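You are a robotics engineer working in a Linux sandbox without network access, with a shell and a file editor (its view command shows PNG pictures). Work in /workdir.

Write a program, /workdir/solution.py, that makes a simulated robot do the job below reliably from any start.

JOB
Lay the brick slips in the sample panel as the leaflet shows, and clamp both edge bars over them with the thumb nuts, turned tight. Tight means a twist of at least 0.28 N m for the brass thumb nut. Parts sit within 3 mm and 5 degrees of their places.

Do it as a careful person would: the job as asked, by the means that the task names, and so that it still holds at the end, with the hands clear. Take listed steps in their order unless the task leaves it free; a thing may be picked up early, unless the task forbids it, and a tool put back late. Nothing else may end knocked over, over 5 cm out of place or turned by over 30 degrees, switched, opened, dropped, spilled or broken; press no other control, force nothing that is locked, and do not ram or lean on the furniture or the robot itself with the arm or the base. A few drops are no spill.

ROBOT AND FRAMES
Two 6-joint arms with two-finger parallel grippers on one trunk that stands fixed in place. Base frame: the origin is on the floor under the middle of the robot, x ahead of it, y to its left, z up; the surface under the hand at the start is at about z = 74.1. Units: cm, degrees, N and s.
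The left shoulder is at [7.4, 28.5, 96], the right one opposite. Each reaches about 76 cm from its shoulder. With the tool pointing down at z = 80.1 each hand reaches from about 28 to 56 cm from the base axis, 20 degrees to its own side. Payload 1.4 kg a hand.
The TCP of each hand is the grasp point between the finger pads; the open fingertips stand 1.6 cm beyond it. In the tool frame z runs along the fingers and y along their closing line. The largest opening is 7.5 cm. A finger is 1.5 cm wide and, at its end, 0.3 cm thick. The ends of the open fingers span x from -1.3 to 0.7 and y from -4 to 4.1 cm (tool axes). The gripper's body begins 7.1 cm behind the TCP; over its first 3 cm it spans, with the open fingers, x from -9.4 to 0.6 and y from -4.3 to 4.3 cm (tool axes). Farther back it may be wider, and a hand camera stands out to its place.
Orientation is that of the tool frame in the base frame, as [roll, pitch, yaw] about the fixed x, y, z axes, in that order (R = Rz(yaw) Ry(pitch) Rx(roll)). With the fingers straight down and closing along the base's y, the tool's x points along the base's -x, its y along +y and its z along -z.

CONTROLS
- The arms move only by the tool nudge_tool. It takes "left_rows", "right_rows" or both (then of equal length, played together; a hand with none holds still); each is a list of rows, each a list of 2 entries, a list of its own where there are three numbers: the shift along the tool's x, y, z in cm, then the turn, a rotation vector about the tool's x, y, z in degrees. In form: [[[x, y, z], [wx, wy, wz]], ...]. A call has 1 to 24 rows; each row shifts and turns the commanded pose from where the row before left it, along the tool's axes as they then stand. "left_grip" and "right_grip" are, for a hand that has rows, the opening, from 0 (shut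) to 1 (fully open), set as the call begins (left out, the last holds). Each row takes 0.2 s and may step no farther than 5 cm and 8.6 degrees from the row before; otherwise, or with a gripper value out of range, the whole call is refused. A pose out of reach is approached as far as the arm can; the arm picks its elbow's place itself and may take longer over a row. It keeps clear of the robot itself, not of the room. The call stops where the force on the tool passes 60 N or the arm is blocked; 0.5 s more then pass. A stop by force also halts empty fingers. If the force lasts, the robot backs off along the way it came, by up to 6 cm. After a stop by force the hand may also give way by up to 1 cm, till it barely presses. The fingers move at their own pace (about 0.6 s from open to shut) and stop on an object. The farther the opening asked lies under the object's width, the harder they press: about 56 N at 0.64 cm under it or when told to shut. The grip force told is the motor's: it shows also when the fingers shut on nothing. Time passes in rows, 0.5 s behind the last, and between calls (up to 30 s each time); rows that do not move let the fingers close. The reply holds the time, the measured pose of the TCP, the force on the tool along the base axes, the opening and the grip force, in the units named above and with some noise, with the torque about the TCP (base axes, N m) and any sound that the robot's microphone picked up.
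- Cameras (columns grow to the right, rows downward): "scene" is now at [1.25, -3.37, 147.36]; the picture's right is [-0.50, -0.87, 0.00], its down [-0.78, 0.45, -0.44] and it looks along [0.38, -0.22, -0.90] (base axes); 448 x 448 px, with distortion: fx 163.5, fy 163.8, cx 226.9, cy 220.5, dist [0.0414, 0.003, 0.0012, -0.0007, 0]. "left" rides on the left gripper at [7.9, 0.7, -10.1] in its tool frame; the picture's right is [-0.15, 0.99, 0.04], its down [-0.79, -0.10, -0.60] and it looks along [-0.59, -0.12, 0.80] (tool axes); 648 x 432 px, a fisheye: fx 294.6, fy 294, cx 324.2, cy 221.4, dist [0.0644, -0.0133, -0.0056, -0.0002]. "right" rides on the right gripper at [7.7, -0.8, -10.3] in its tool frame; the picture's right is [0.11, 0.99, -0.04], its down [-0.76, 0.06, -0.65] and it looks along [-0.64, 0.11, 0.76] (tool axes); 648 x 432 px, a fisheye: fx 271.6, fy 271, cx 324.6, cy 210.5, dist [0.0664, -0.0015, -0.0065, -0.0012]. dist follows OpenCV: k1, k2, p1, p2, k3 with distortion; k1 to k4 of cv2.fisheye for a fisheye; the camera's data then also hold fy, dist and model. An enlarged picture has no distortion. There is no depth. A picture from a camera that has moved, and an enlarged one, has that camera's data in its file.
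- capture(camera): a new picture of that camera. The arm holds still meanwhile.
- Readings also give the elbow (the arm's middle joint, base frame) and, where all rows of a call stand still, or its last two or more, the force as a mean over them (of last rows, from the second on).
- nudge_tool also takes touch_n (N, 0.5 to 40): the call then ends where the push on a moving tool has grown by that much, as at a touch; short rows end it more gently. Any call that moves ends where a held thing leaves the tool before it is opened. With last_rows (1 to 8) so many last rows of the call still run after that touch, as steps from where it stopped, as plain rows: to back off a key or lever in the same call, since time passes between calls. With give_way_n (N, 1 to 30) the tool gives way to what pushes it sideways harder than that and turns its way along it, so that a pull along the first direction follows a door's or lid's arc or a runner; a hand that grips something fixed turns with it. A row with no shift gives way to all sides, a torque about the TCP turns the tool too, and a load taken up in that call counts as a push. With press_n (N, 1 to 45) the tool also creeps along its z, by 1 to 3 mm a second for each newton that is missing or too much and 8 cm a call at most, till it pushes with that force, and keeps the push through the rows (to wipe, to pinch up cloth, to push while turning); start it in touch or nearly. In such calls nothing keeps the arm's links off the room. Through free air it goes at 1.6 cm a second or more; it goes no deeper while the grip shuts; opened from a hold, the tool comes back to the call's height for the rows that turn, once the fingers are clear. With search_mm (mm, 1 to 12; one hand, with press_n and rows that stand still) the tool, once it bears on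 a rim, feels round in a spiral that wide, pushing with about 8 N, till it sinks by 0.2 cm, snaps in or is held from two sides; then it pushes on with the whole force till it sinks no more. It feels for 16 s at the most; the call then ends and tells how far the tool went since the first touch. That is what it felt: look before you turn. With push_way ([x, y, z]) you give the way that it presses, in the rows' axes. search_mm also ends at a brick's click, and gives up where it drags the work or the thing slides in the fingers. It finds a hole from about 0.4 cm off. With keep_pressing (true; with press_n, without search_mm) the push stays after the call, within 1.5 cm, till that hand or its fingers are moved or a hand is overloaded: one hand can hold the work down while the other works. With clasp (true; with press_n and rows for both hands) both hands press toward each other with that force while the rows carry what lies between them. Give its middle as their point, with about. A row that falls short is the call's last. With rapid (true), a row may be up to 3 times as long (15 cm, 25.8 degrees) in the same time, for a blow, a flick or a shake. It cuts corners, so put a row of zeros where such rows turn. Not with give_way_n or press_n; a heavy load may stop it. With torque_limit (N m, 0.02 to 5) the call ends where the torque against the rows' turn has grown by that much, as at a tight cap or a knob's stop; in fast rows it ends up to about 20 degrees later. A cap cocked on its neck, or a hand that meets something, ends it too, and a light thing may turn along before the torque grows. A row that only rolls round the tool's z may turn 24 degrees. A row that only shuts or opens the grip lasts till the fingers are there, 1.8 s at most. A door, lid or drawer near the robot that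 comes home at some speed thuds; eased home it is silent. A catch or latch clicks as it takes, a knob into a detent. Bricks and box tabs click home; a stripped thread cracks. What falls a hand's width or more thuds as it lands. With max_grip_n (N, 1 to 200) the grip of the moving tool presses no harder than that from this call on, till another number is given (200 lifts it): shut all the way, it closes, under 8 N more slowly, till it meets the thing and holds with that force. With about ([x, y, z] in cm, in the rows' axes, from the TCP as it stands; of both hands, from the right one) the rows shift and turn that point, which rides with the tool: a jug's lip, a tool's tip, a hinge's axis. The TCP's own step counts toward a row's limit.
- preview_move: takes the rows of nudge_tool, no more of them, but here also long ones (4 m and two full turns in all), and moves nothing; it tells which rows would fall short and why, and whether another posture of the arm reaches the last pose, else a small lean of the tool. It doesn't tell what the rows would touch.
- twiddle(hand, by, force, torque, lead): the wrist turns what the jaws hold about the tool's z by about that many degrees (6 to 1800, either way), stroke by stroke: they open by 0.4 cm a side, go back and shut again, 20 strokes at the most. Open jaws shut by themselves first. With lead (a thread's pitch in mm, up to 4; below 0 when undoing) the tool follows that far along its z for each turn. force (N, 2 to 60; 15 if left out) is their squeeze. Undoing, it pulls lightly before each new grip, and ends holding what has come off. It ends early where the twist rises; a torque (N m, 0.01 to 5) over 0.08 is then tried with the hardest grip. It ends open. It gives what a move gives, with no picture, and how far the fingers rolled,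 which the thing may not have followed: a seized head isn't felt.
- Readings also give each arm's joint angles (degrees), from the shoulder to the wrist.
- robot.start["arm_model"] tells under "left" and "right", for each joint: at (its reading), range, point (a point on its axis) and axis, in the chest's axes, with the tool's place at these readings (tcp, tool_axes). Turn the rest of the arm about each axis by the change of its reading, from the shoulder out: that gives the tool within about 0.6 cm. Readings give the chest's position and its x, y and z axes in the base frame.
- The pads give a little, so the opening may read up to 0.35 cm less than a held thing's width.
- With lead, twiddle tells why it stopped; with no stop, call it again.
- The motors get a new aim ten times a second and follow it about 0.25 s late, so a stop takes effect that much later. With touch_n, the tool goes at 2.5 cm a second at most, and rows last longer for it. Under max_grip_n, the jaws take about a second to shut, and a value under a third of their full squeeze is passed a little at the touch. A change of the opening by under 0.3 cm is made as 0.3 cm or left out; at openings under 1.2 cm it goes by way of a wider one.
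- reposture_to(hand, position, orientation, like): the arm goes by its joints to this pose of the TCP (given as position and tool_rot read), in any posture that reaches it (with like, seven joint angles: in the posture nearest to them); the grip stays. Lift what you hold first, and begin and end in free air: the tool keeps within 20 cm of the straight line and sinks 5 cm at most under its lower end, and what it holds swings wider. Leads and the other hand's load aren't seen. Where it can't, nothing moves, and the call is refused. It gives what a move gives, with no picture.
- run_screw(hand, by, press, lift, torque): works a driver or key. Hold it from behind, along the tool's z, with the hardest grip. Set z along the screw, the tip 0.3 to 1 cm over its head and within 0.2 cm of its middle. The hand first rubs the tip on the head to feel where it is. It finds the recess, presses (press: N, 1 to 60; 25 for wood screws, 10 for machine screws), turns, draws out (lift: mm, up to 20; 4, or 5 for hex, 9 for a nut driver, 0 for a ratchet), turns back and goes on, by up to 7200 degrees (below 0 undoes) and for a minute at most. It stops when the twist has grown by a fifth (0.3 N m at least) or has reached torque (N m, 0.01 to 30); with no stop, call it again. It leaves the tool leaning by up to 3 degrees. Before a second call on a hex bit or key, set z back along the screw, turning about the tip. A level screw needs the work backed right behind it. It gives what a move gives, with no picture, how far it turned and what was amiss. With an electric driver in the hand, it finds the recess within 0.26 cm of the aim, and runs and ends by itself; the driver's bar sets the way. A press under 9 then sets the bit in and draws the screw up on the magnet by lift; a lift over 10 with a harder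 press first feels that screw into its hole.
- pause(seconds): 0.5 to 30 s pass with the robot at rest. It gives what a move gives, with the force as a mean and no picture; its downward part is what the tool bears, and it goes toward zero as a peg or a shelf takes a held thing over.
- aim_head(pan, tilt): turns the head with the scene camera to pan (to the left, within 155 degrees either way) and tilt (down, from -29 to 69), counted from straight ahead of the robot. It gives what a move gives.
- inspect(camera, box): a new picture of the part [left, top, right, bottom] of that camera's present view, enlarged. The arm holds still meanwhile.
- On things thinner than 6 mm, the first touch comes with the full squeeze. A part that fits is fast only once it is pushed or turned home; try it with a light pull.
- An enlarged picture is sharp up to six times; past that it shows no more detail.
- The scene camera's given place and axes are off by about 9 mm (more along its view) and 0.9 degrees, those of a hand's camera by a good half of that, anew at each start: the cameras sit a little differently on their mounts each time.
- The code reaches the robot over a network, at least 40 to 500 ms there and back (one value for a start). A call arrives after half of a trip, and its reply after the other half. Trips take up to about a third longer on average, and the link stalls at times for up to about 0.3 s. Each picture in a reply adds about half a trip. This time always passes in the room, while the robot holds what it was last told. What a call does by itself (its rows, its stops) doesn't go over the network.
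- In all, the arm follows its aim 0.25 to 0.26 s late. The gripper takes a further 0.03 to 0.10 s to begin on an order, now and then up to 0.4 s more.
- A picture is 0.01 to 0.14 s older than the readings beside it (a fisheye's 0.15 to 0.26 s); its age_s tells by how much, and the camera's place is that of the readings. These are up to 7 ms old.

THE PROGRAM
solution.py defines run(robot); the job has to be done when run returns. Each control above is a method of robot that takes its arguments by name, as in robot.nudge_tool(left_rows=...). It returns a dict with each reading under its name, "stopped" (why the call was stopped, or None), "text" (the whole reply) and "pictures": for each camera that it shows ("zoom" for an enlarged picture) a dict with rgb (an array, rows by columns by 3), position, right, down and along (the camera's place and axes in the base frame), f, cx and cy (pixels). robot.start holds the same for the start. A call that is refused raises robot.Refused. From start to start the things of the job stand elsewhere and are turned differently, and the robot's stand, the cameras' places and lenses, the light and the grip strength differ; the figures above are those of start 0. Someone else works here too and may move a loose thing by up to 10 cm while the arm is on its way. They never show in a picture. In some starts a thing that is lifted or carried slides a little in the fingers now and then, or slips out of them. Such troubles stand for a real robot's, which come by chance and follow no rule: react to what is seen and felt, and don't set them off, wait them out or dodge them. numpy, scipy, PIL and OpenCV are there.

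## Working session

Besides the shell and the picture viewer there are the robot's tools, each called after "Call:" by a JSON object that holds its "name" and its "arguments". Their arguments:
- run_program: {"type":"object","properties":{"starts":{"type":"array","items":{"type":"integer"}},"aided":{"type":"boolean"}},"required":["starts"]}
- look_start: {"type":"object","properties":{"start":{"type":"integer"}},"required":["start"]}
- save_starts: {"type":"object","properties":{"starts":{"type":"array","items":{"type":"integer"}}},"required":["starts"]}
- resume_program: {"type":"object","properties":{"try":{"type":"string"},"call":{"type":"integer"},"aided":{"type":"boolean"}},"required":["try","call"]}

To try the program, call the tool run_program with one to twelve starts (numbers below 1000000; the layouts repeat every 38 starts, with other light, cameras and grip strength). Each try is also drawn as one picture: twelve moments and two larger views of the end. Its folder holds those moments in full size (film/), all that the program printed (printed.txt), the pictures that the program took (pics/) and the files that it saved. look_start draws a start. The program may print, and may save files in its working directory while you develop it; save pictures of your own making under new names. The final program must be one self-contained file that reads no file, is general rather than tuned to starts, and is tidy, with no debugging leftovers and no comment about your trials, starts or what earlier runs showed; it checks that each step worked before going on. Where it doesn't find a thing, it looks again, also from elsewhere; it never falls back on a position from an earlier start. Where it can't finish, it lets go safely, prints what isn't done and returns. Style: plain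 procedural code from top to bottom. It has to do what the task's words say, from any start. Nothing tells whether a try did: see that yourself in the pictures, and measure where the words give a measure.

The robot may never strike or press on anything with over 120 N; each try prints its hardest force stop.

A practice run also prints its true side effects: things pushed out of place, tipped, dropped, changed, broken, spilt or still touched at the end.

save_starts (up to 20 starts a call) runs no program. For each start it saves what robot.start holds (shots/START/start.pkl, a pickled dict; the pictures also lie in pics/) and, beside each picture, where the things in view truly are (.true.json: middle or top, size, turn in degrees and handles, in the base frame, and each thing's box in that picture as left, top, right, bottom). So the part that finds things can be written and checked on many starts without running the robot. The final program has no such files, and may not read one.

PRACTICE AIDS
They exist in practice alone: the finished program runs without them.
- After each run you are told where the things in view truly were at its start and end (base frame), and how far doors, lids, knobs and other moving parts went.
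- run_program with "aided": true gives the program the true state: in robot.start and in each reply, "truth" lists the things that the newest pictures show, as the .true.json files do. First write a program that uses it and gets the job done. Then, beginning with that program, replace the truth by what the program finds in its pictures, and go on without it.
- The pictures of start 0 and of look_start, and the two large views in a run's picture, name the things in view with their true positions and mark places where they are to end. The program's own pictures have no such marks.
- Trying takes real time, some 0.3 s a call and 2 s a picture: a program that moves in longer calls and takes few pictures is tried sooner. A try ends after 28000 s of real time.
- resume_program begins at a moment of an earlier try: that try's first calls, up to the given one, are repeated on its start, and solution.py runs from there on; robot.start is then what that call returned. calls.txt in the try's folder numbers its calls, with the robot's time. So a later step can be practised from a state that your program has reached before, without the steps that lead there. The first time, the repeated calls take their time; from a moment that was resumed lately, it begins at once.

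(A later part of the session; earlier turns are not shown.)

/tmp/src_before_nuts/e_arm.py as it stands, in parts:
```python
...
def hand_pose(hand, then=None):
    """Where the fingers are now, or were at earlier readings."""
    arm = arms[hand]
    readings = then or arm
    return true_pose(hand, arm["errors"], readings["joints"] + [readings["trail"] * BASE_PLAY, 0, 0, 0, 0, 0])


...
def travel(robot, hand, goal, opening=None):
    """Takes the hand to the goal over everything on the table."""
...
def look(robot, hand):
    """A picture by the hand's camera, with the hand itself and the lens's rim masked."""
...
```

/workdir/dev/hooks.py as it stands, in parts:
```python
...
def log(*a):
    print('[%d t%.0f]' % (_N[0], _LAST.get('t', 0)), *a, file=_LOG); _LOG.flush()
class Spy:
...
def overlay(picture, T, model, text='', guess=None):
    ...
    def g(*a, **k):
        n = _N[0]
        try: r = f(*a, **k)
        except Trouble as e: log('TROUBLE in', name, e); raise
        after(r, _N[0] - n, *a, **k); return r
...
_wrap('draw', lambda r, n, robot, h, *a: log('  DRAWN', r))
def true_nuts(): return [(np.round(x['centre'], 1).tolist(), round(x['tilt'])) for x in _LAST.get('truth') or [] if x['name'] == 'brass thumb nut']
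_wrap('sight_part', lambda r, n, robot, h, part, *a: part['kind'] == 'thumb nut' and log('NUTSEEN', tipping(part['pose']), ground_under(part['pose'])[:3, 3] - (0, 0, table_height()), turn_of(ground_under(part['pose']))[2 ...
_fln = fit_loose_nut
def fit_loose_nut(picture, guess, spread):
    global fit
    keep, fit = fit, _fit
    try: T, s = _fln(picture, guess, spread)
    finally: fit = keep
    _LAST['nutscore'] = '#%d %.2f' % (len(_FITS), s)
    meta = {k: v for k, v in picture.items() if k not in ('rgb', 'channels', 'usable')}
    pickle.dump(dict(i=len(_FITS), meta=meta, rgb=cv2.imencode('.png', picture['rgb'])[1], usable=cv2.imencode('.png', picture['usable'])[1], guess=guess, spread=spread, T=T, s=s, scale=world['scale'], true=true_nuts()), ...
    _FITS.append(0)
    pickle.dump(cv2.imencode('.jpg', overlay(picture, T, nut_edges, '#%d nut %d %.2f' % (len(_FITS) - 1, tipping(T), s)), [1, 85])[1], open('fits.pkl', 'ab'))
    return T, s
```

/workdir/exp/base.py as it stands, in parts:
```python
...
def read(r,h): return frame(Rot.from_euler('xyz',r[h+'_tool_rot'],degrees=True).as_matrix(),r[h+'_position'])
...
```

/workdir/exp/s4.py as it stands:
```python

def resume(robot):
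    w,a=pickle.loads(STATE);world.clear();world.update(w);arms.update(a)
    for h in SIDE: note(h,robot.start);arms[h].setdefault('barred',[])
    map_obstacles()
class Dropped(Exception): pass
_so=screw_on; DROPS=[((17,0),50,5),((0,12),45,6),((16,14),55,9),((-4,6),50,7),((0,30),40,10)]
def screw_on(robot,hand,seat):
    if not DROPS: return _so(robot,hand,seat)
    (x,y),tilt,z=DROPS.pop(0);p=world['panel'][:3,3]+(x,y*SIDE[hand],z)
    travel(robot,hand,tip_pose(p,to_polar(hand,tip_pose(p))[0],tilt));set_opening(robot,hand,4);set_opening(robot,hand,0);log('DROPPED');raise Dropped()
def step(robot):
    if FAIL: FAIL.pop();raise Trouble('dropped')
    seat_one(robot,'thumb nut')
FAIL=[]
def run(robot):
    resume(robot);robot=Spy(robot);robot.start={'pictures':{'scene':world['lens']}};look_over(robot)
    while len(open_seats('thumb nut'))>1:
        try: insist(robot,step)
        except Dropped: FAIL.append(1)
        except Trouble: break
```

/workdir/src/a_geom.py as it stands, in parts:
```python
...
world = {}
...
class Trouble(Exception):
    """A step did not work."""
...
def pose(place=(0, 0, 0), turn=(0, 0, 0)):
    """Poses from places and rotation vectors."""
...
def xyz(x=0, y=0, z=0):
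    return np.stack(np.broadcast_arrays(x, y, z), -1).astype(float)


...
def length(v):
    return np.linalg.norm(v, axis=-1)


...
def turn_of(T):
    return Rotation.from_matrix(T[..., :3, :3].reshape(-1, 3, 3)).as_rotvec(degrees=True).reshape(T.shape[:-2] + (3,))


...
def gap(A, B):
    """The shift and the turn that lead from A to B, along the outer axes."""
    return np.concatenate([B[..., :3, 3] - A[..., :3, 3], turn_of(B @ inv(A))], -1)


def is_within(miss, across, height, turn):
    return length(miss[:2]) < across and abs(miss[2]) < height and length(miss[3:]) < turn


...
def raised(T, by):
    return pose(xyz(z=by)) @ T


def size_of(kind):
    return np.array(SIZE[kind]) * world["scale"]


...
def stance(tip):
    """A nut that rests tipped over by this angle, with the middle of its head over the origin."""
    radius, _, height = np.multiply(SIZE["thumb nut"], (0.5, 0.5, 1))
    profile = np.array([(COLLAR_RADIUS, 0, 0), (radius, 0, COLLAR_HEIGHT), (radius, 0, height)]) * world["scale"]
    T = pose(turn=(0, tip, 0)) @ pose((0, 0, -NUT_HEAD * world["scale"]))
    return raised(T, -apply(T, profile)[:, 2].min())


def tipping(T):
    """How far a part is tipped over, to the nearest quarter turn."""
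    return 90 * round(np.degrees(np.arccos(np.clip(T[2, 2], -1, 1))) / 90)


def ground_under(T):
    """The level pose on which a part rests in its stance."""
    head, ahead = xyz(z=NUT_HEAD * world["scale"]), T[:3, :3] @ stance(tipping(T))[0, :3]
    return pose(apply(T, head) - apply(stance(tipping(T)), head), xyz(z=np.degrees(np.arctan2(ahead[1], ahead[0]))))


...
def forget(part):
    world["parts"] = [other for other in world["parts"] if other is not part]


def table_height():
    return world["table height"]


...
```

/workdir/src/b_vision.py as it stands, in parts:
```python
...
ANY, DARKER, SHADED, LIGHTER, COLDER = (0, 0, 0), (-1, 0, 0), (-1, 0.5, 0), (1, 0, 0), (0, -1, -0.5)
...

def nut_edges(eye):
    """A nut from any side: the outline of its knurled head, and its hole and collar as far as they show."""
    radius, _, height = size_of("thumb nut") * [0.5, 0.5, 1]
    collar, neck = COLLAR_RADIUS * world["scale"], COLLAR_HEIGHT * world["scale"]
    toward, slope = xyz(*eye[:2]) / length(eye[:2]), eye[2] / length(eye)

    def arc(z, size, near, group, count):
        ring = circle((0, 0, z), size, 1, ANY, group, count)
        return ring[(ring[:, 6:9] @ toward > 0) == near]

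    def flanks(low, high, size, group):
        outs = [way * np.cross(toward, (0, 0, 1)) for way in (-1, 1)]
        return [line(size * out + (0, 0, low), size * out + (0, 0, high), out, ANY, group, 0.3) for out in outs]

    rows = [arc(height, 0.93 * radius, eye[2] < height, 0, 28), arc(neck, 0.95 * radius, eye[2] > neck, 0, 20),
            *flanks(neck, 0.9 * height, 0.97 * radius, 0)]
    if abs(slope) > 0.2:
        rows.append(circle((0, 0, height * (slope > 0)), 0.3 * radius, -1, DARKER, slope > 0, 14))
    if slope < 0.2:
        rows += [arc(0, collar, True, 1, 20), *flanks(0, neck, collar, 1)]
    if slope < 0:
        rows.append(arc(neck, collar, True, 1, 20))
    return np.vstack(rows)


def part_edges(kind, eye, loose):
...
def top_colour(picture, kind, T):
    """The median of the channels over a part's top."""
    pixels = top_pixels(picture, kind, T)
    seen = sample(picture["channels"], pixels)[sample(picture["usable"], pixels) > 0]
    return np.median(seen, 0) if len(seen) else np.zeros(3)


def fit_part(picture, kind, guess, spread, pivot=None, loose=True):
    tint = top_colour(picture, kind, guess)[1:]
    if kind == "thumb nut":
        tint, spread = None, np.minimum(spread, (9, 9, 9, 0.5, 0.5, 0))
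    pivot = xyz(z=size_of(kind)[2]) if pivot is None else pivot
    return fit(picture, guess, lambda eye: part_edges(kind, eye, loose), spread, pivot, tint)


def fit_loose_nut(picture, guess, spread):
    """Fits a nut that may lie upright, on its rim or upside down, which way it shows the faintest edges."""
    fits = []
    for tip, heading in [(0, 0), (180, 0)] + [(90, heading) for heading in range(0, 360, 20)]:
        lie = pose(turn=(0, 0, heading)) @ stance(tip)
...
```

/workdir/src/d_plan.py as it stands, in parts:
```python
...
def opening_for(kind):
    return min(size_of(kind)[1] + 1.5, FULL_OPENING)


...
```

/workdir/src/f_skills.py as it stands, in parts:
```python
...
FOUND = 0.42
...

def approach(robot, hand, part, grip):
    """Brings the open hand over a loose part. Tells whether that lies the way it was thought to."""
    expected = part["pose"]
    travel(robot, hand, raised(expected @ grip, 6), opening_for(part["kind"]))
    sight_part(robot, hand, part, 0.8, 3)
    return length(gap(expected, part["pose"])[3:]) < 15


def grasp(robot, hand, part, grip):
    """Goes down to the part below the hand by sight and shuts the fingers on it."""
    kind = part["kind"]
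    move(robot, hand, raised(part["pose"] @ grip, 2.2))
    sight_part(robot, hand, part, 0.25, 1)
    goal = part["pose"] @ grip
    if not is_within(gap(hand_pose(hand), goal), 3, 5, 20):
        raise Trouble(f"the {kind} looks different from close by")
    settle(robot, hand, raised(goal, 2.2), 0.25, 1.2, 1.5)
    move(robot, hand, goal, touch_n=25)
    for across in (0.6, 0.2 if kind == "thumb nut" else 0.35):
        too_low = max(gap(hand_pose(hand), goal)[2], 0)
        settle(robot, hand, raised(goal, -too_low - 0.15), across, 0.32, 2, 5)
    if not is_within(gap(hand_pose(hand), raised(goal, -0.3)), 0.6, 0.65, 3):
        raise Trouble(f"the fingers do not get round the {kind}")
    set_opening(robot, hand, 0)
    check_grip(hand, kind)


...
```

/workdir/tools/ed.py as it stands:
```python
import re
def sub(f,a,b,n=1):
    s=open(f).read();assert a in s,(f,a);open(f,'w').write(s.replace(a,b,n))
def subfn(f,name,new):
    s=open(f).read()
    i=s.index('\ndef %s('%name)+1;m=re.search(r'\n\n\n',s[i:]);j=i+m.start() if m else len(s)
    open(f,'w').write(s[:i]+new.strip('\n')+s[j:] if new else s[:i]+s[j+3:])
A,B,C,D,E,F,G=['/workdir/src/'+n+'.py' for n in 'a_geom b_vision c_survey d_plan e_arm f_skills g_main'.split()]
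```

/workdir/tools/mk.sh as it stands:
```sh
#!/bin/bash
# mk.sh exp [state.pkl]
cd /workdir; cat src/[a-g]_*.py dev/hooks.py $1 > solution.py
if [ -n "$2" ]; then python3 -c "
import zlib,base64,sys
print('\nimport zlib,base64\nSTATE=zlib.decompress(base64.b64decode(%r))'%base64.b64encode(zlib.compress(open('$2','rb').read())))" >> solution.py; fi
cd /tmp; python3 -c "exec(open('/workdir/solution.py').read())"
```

```bash
cd /workdir && grep -E "\] [A-Z]" runs/046_start10/out.txt | grep -v ADVANCE | sed 's/\[0, 1, 2, 3, 4, 5, 6, 7, 8, 9\]//' | cut -c1-160
```

```text
[4 t0] SURVEY  [ 38.97 -21.95  74.95] [('t', [58.9, -24.8]), ('t', [52.1, -21.5])] 
[7 t823] NUTSEEN 0 [ 52.35 -21.7    0.17] 0.0 #0 0.83 [([59.7, -24.7, 74.8], 0), ([52.8, -21.5, 74.8], 0)]
[9 t825] NUTSEEN 0 [ 52.36 -21.7    0.21] 0.0 #1 0.83 [([59.7, -24.7, 74.8], 0), ([52.8, -21.5, 74.8], 0)]
[13 t831] PICKED right thumb nut 6 vs plan [-0.06  0.15  0.12 -0.09 -0.06  0.38] open 2.31 2.4494736842105267
[16 t839] DROPPED
[24 t850] SURVEY  [ 38.97 -21.95  74.95] [('t', [58.9, -24.8]), ('t', [60.2, -20.8])] 
[27 t863] NUTSEEN 0 [ 59.11 -24.92   0.13] 0.0 #4 0.80 []
[29 t865] NUTSEEN 0 [ 59.22 -24.86   0.29] 0.0 #5 0.72 []
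[34 t872] PICKED right thumb nut 7 vs plan [ 0.   -0.01 -0.12 -0.3   0.06 -0.43] open 2.31 2.4494736842105267
[41 t881] SETDOWN right 7 [ 53. -21.]
[44 t890] NUTSEEN 0 [ 53.05 -21.05  -0.09] -0.0 #9 0.84 []
[46 t892] NUTSEEN 0 [ 53.03 -20.96   0.09] 0.0 #10 0.84 []
[52 t899] PICKED right thumb nut 8 vs plan [-0.02 -0.07  0.13 -0.07  0.09 -0.04] open 2.31 2.4494736842105267
[55 t908] DROPPED
[63 t918] SURVEY  [ 38.97 -21.95  74.95] [('t', [40.6, -34.4], 'perched'), ('t', [60.2, -20.8])] 
[66 t928] NUTSEEN 0 [ 40.74 -34.58   2.39] 0.0 #13 0.67 []
[68 t930] NUTSEEN 0 [ 40.77 -34.61   2.43] 0.0 #14 0.65 []
[73 t937] PICKED right thumb nut 7 vs plan [ 0.04 -0.04 -0.07  0.14 -0.28 -0.03] open 2.33 2.4494736842105267
[75 t942] SOUND heard thud
[76 t944] DROPPED
[84 t954] SURVEY  [ 38.97 -21.95  74.95] [('t', [60.4, -39.0]), ('t', [60.2, -20.8])] 
[87 t966] NUTSEEN 180 [ 61.53 -21.15   0.12] 0.0 #17 0.72 []
[90 t974] NUTSEEN 0 [ 60.73 -39.2    0.31] 0.0 #18 0.77 []
[92 t976] NUTSEEN 0 [ 60.72 -39.2    0.34] 0.0 #19 0.65 []
[96 t982] PICKED right thumb nut 6 vs plan [-0.07 -0.17 -0.04 -0.03  0.22  0.44] open 2.33 2.4494736842105267
[102 t991] SETDOWN right 6 [ 47. -48.]
[104 t995] NUTSEEN 0 [ 47.01 -47.89   0.02] 0.0 #24 0.76 []
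[106 t997] NUTSEEN 0 [ 46.98 -47.88  -0.18] 0.0 #25 0.80 []
[110 t1002] PICKED right thumb nut 6 vs plan [ 0.17 -0.19 -0.   -0.26  0.14 -0.41] open 2.33 2.4494736842105267
[113 t1010] DROPPED
[121 t1020] SURVEY  [ 38.97 -21.95  74.95] [('t', [40.2, -27.7], 'perched'), ('t', [61.5, -21.2])] 
[124 t1032] NUTSEEN 180 [ 40.4  -27.8    2.38] 0.0 #28 0.83 []
[126 t1038] NUTSEEN 0 [ 40.26 -27.63   2.01] 0.0 #29 0.72 []
[128 t1044] NUTSEEN 180 [ 40.45 -27.8    2.34] 0.0 #30 0.90 []
[130 t1048] NUTSEEN 180 [ 40.36 -27.87   2.36] 0.0 #34 0.59 []
[132 t1051] NUTSEEN 180 [ 40.45 -27.91   2.38] 0.0 #35 0.68 []
[136 t1057] PICKED right thumb nut 6 vs plan [-0.09 -0.21  0.03 -0.3   0.17  0.01] open 2.33 2.4494736842105267
[142 t1068] SETDOWN right 6 [ 37.21 -60.46]
[145 t1077] NUTSEEN 90 [ 37.29 -59.81   0.33] 134.0 #41 0.60 []
[147 t1084] NUTSEEN 90 [ 37.57 -59.25  -0.07] 30.0 #42 0.65 []
[149 t1091] NUTSEEN 90 [ 37.52 -59.48  -0.02] 32.0 #43 0.68 []
[151 t1093] NUTSEEN 90 [ 37.66 -59.45   0.06] 31.0 #44 0.61 []
[155 t1098] PICKED right thumb nut 6 vs plan [-0.08  0.02  0.02 -0.03 -0.07 -0.04] open 2.29 2.4494736842105267
[161 t1110] SETDOWN right 6 [ 34.88 -59.79]
[163 t1115] NUTSEEN 0 [ 34.95 -60.21   0.1 ] -60.0 #48 0.77 []
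[165 t1117] NUTSEEN 0 [ 35.03 -60.2   -0.05] -60.0 #49 0.82 []
[169 t1122] PICKED right thumb nut 6 vs plan [ 0.01 -0.   -0.01  0.08 -0.04 -0.03] open 2.31 2.4494736842105267
[171 t1129] SOUND heard thud
[172 t1131] DROPPED
[179 t1138] SURVEY  [ 38.97 -21.95  74.95] [('t', [57.1, -64.1]), ('t', [61.5, -21.2])] 
[182 t1149] NUTSEEN 0 [ 57.15 -64.29   0.11] 0.0 #52 0.90 []
[184 t1151] NUTSEEN 0 [ 57.11 -64.24   0.17] -0.0 #53 0.88 []
[187 t1157] STOP nudge_tool stopped in row 5 (right hand): the held thing left the tool; the commanded pose is now the measured one
[188 t1157] TROUBLE in pick_up the thumb nut is not in the fingers
[188 t1157] TROUBLE in seat_one the thumb nut is not in the fingers
[196 t1166] SURVEY  [ 38.97 -21.95  74.95] [('t', [61.5, -21.2]), ('t', [55.0, -62.2])] 
[199 t1176] NUTSEEN 90 [ 55.2  -62.4    0.26] 113.0 #54 0.80 []
[201 t1180] NUTSEEN 90 [ 55.22 -62.28   0.21] 103.0 #55 0.64 []
[203 t1182] NUTSEEN 180 [ 55.15 -62.33   0.88] 103.0 #59 0.36 []
[203 t1182] TROUBLE in pick_up the thumb nut looks different from close by
[203 t1182] TROUBLE in seat_one the thumb nut looks different from close by
[211 t1193] SURVEY  [ 38.97 -21.95  74.95] [('t', [61.5, -21.2]), ('t', [55.1, -62.3])] 
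[214 t1202] NUTSEEN 90 [ 54.99 -62.29   0.23] 114.0 #60 0.78 []
[216 t1206] NUTSEEN 90 [ 55.11 -62.23   0.2 ] 102.0 #61 0.66 []
[218 t1208] NUTSEEN 90 [ 55.06 -61.8    0.22] -169.0 #65 0.36 []
[218 t1208] TROUBLE in pick_up the thumb nut looks different from close by
[218 t1208] TROUBLE in seat_one the thumb nut looks different from close by
[226 t1219] SURVEY  [ 38.97 -21.95  74.95] [('t', [61.5, -21.2]), ('t', [56.0, -61.6])] 
[229 t1230] NUTSEEN 90 [ 54.94 -62.51   0.3 ] 113.0 #69 0.52 []
[231 t1236] NUTSEEN 90 [ 55.07 -62.22   0.19] 103.0 #70 0.72 []
[233 t1238] NUTSEEN 180 [ 55.24 -62.52   1.06] 103.0 #74 0.38 []
[233 t1238] TROUBLE in pick_up the thumb nut looks different from close by
[233 t1238] TROUBLE in seat_one the thumb nut looks different from close by
[241 t1249] SURVEY  [ 38.97 -21.95  74.95] [('t', [61.5, -21.2]), ('t', [55.2, -62.5])] 
[244 t1258] NUTSEEN 90 [ 54.91 -62.23   0.26] 113.0 #75 0.83 []
[246 t1263] NUTSEEN 90 [ 55.07 -62.22   0.2 ] 103.0 #79 0.60 []
[248 t1266] NUTSEEN 180 [ 55.38 -62.88   0.97] 103.0 #83 0.48 []
[248 t1266] TROUBLE in pick_up the thumb nut looks different from close by
[248 t1266] TROUBLE in seat_one the thumb nut looks different from close by
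```

```bash
cd /workdir && cat tools/fz.py && python3 tools/fz.py 046_start10 60 17 28 29 30 34 35 41 42 43 44 54 55 59 65 69 70 74 83
```

```text
import sys,cv2,numpy as np
sys.path.insert(0,'/workdir/tools');from mont import mont;from fits import loadall
# zoomed crops round the overlay: fz.py run half ids...
L=loadall('/workdir/runs/'+sys.argv[1]+'/fits.pkl');h=int(sys.argv[2]);ims=[]
for i in map(int,sys.argv[3:]):
    im=cv2.imdecode(L[i],1);g=np.argwhere((im[...,1].astype(int)-im[...,0]>70)&(im[...,1].astype(int)-im[...,2]>70))
    c=np.clip((g.min(0)+g.max(0))//2 if len(g) else [216,324],h,np.array(im.shape[:2])-h)
    z=cv2.resize(im[c[0]-h:c[0]+h,c[1]-h:c[1]+h],(400,400),interpolation=cv2.INTER_CUBIC);cv2.putText(z,str(i),(3,15),0,.6,(0,255,255),2);ims.append(z)
mont(ims,'/tmp/a.png',min(3,len(ims)))
```

View /tmp/a.png

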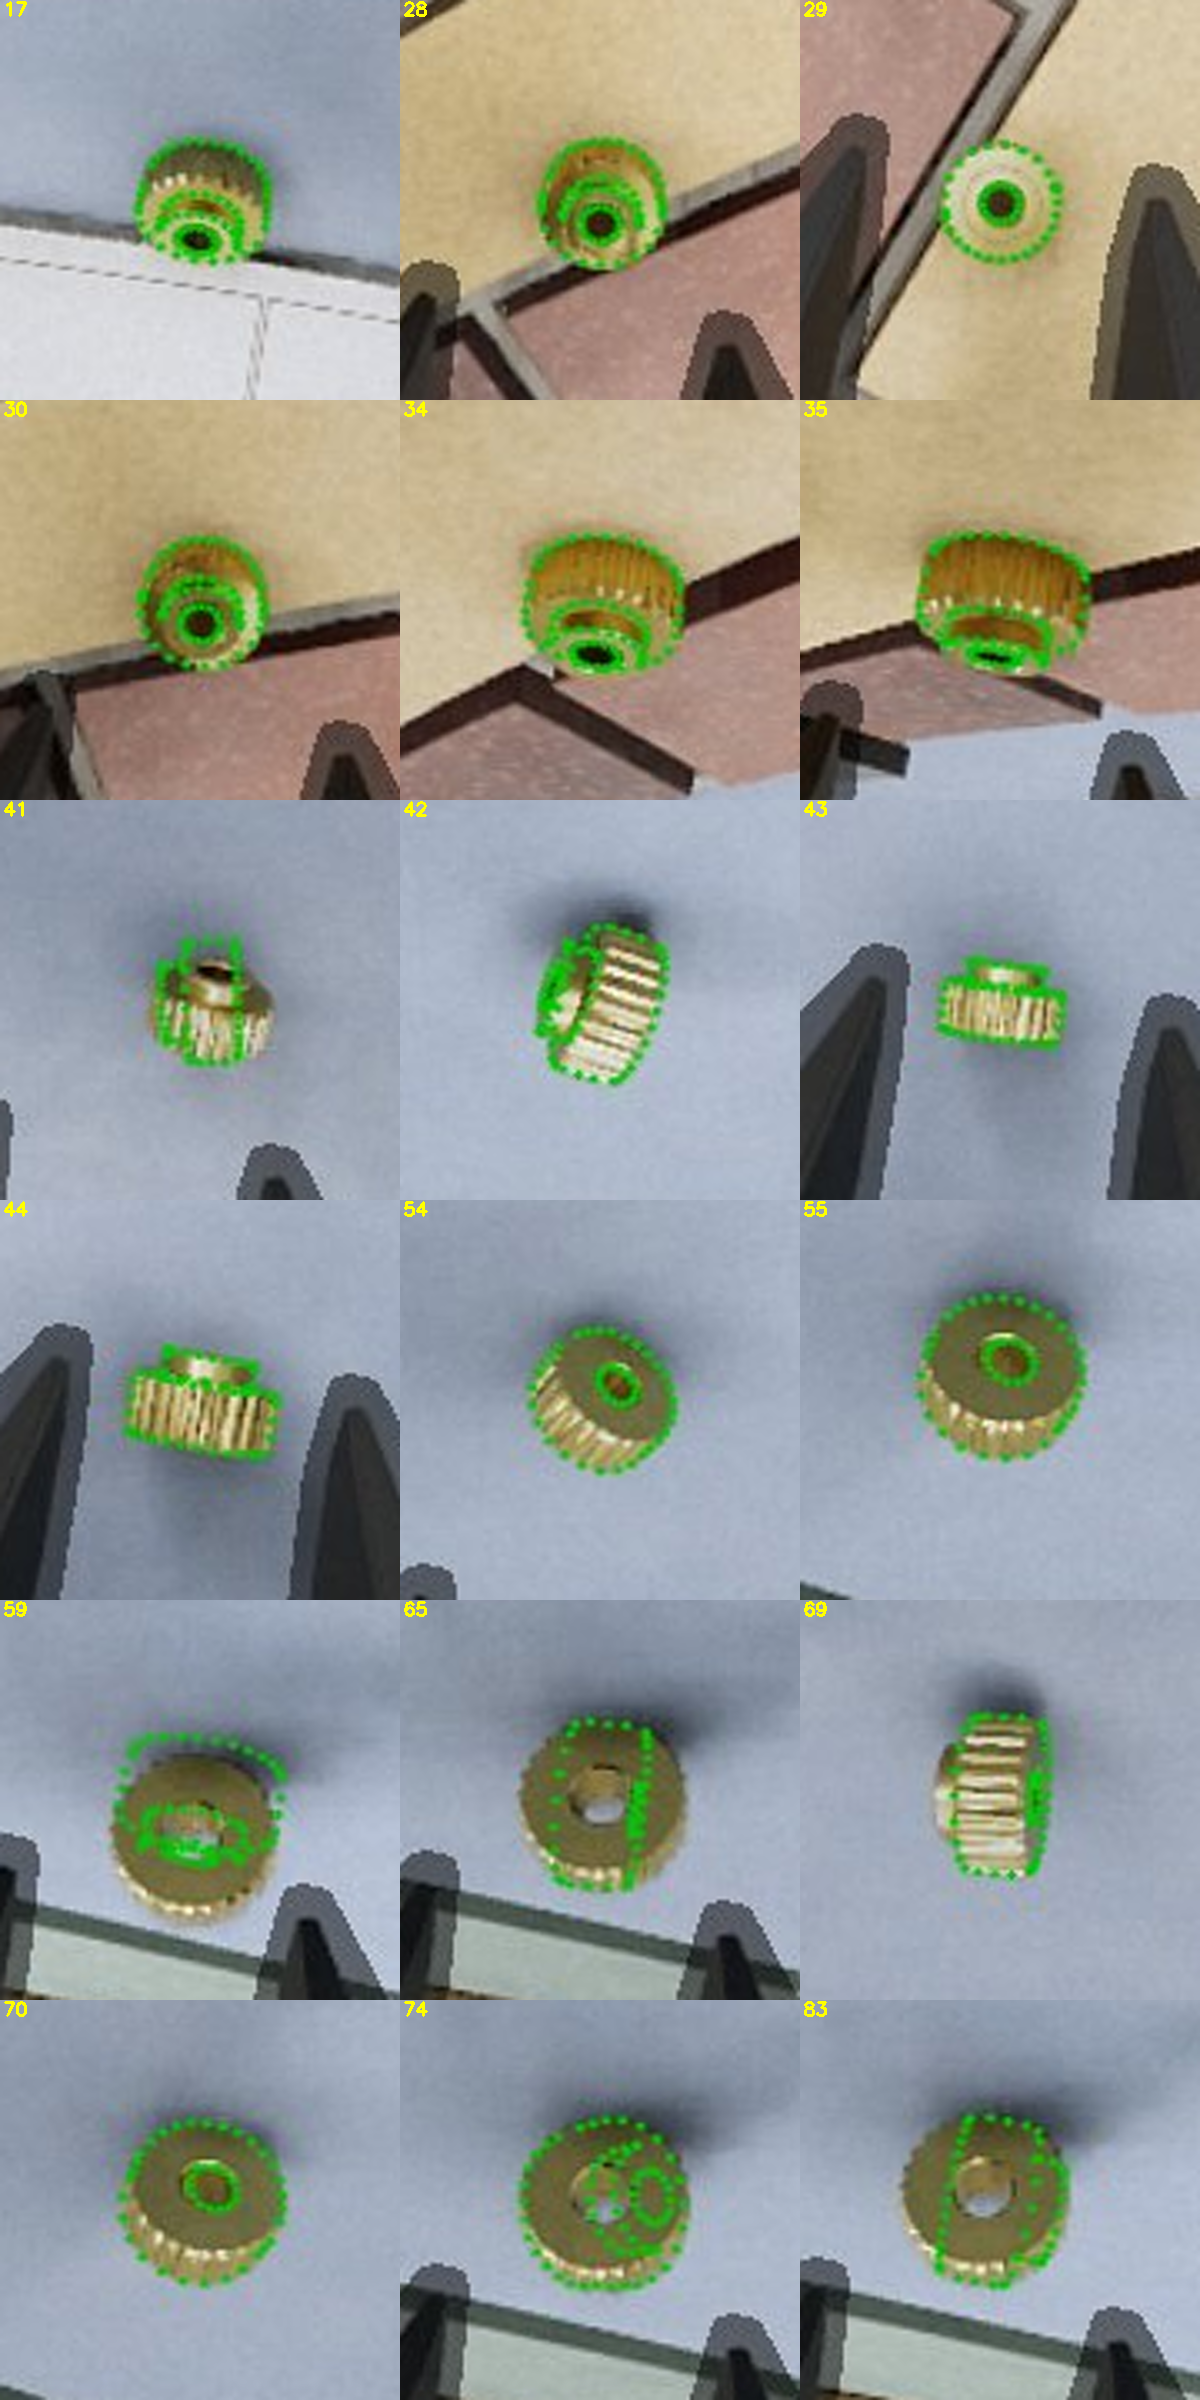

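```bash
cd /workdir && python3 - <<'E'
exec(open('tools/ed.py').read())
sub(B,'def nut_edges(eye):','def nut_edges(eye, hole=DARKER):')
sub(B,'0.3 * radius, -1, DARKER, slope > 0, 14)','0.3 * radius, -1, hole, slope > 0, 14)')
s=open(B).read();s=s[:s.index('def fit_part(')]+'''def fit_part(picture, kind, guess, spread, pivot=None, loose=True):
    """A nut on its rim lets light through its hole, and one that is upside down shows faint edges."""
    pivot = xyz(z=size_of(kind)[2]) if pivot is None else pivot
    if kind != "thumb nut":
        return fit(picture, guess, lambda eye: part_edges(kind, eye, loose), spread, pivot, top_colour(picture, kind, guess)[1:])
    if tipping(guess) == 90:
        return fit(picture, guess, lambda eye: nut_edges(eye, ANY), (*spread[2::-1], 6, 0.5, 0), pivot)
    T, score = fit(picture, guess, nut_edges, (*spread[:3], 0.5, 0.5, 0), pivot)
    return T, score + 0.15 * (tipping(guess) == 180)


'''
open(B,'w').write(s)
subfn(F,'sight_part','''
def sight_part(robot, hand, part, shift, turn, other_guesses=()):
    """Brings a loose part's pose up to date from the hand's camera."""
    picture, tilt = look(robot, hand), 4 if part.get("perched") else 0.4
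    spread = np.array([shift, shift, 0.15 + 0.2 * shift, tilt, tilt, turn])
    fits = []
    for widening in (1, 1.6, 2.5, 0.5):
        fits += [fit_part(picture, part["kind"], guess, widening * spread) for guess in (part["pose"], *other_guesses)]
        T, score = max(fits, key=lambda found: found[1])
        if score > 0.6:
            break
    if score < FOUND:
        forget(part)
        raise Trouble(f"the {part['kind']} is not where it was")
    part["pose"] = T
''')
subfn(F,'approach','''
def approach(robot, hand, part, grip):
    """Brings the open hand over a loose part. Tells whether that lies the way it was thought to:
    a nut may be on its rim or upside down."""
    expected, others = part["pose"], []
    if part["kind"] == "thumb nut" and tipping(expected) < 180:
        others = ground_under(expected) @ [stance(0), stance(180), *pose(turn=xyz(z=np.arange(0, 360, 20))) @ stance(90)]
    travel(robot, hand, raised(expected @ grip, 6), opening_for(part["kind"]))
    sight_part(robot, hand, part, 0.8, 3, others)
    return length(gap(expected, part["pose"])[3:]) < 15
''')
sub(F,'''    if not is_within(gap(hand_pose(hand), goal), 3, 5, 20):
        raise Trouble(f"the {kind} looks different from close by")
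''','')
s=open('dev/hooks.py').read();s=s[:s.index('def true_nuts')]+'''def true_nuts(): return [(np.round(x['centre'], 1).tolist(), round(x['tilt'])) for x in _LAST.get('truth') or [] if x['name'] == 'brass thumb nut']
_sp = sight_part; _fp = fit_part
def sight_part(robot, h, part, *a):
    global fit, fit_part
    if part['kind'] != 'thumb nut': return _sp(robot, h, part, *a)
    got = []
    def rec(picture, *b):
        r = _fp(picture, *b); got.append((r[1], r[0], picture)); return r
    keep, fit, fit_part, guess = fit, _fit, rec, part['pose']
    try: _sp(robot, h, part, *a)
    finally:
        fit, fit_part = keep, _fp
        s, T, picture = max(got, key=lambda g: g[0])
        log('NUTSEEN', tipping(T), ground_under(T)[:3, 3] - (0, 0, table_height()), turn_of(ground_under(T))[2].round(), '#%d' % len(_FITS), ' '.join('%.2f' % max([g[0] for g in got if tipping(g[1]) == k] + [0]) for k in (0, 90, 180)), true_nuts())
        meta = {k: v for k, v in picture.items() if k not in ('rgb', 'channels', 'usable')}
        pickle.dump(dict(i=len(_FITS), meta=meta, rgb=cv2.imencode('.png', picture['rgb'])[1], usable=cv2.imencode('.png', picture['usable'])[1], guess=guess, T=T, s=s, scale=world['scale']), open('nutcases.pkl', 'ab'))
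        _FITS.append(0)
        pickle.dump(cv2.imencode('.jpg', overlay(picture, T, nut_edges, '#%d nut %d %.2f' % (len(_FITS) - 1, tipping(T), s)), [1, 85])[1], open('fits.pkl', 'ab'))
'''
open('dev/hooks.py','w').write(s)
sub('exp/s4.py','DROPS=[((17,0),50,5),((0,12),45,6),((16,14),55,9),((-4,6),50,7),((0,30),40,10)]','DROPS=[((12,26),55,8),((0,10),50,8),((-4,4),50,7),((3,0),60,8),((0,30),50,7),((-2,15),40,9)]')
E
tools/mk.sh exp/s4.py /tmp/state.pkl
```

```text
(no output)
```

Call:
{"name": "resume_program", "arguments": {"try": "042_start10", "call": 538, "aided": true}}

```text
start 10: the program ran to its end; ended at 1589 s after 405 calls; force stops 0; side effects: none; picture: runs/047_start10/film.png
truly, at the start (base frame, cm): sample panel middle [39.5, -21.8, 76.2], turned -97.0 degrees; yellow brick slip middle [36.7, 7.6, 74.8], turned -24.0 degrees; yellow brick slip middle [29.0, -52.8, 74.8], turned 2.0 degrees; red brick slip middle [39.1, 21.6, 74.8], turned 17.0 degrees; red brick slip middle [35.7, -64.5, 74.8], turned 150.0 degrees; brown half slip middle [64.8, -0.9, 74.8], turned 143.0 degrees; brown half slip middle [60.5, 13.5, 74.8], turned 179.0 degrees; brown half slip middle [49.3, -55.0, 74.8], turned 168.0 degrees; brown half slip middle [56.0, -63.6, 74.8], turned 63.0 degrees; edge bar middle [24.6, -11.4, 74.6], turned -2.0 degrees; edge bar middle [23.1, -35.3, 74.6], turned -9.0 degrees; brass thumb nut middle [59.7, -24.7, 74.8], turned 84.0 degrees; brass thumb nut middle [52.8, -21.5, 74.8], turned 126.0 degrees; fence nut middle [47.5, 37.7, 74.8], turned -110.0 degrees; leaflet middle [73.3, -29.2, 87.2], turned -88.0 degrees; fence nut middle [50.6, 44.0, 74.8], turned -132.0 degrees
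truly, at the end (base frame, cm): sample panel middle [39.5, -21.8, 76.2], turned -97.0 degrees; yellow brick slip middle [40.7, -12.3, 75.9], turned -97.0 degrees; yellow brick slip middle [38.4, -31.4, 75.9], turned 83.0 degrees; red brick slip middle [33.2, -21.0, 75.9], turned -97.0 degrees; red brick slip middle [45.7, -22.5, 75.9], turned -97.0 degrees; brown half slip middle [47.5, -8.3, 75.9], turned 83.0 degrees; brown half slip middle [34.8, -6.6, 75.9], turned 83.0 degrees; brown half slip middle [44.1, -36.9, 75.9], turned 83.0 degrees; brown half slip middle [31.5, -35.4, 75.9], turned -97.0 degrees; edge bar middle [37.1, -41.7, 77.1], turned -97.0 degrees; edge bar middle [41.9, -1.9, 77.1], turned -97.0 degrees; brass thumb nut middle [44.1, -63.3, 75.3], turned 55.0 degrees; brass thumb nut middle [37.2, -41.7, 78.3], turned 135.0 degrees; leaflet middle [73.3, -29.2, 87.2], turned -88.0 degrees; cross screwdriver middle [34.7, 49.8, 75.6], turned 53.0 degrees
A step failed: dropped.
A step failed: dropped.
A step failed: dropped.
A step failed: dropped.
A step failed: dropped.
A step failed: dropped.
A step failed: the thumb nut is not in the fingers.
A step failed: the thumb nut is not in the fingers.
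A step failed: the thumb nut is not where it was.
```

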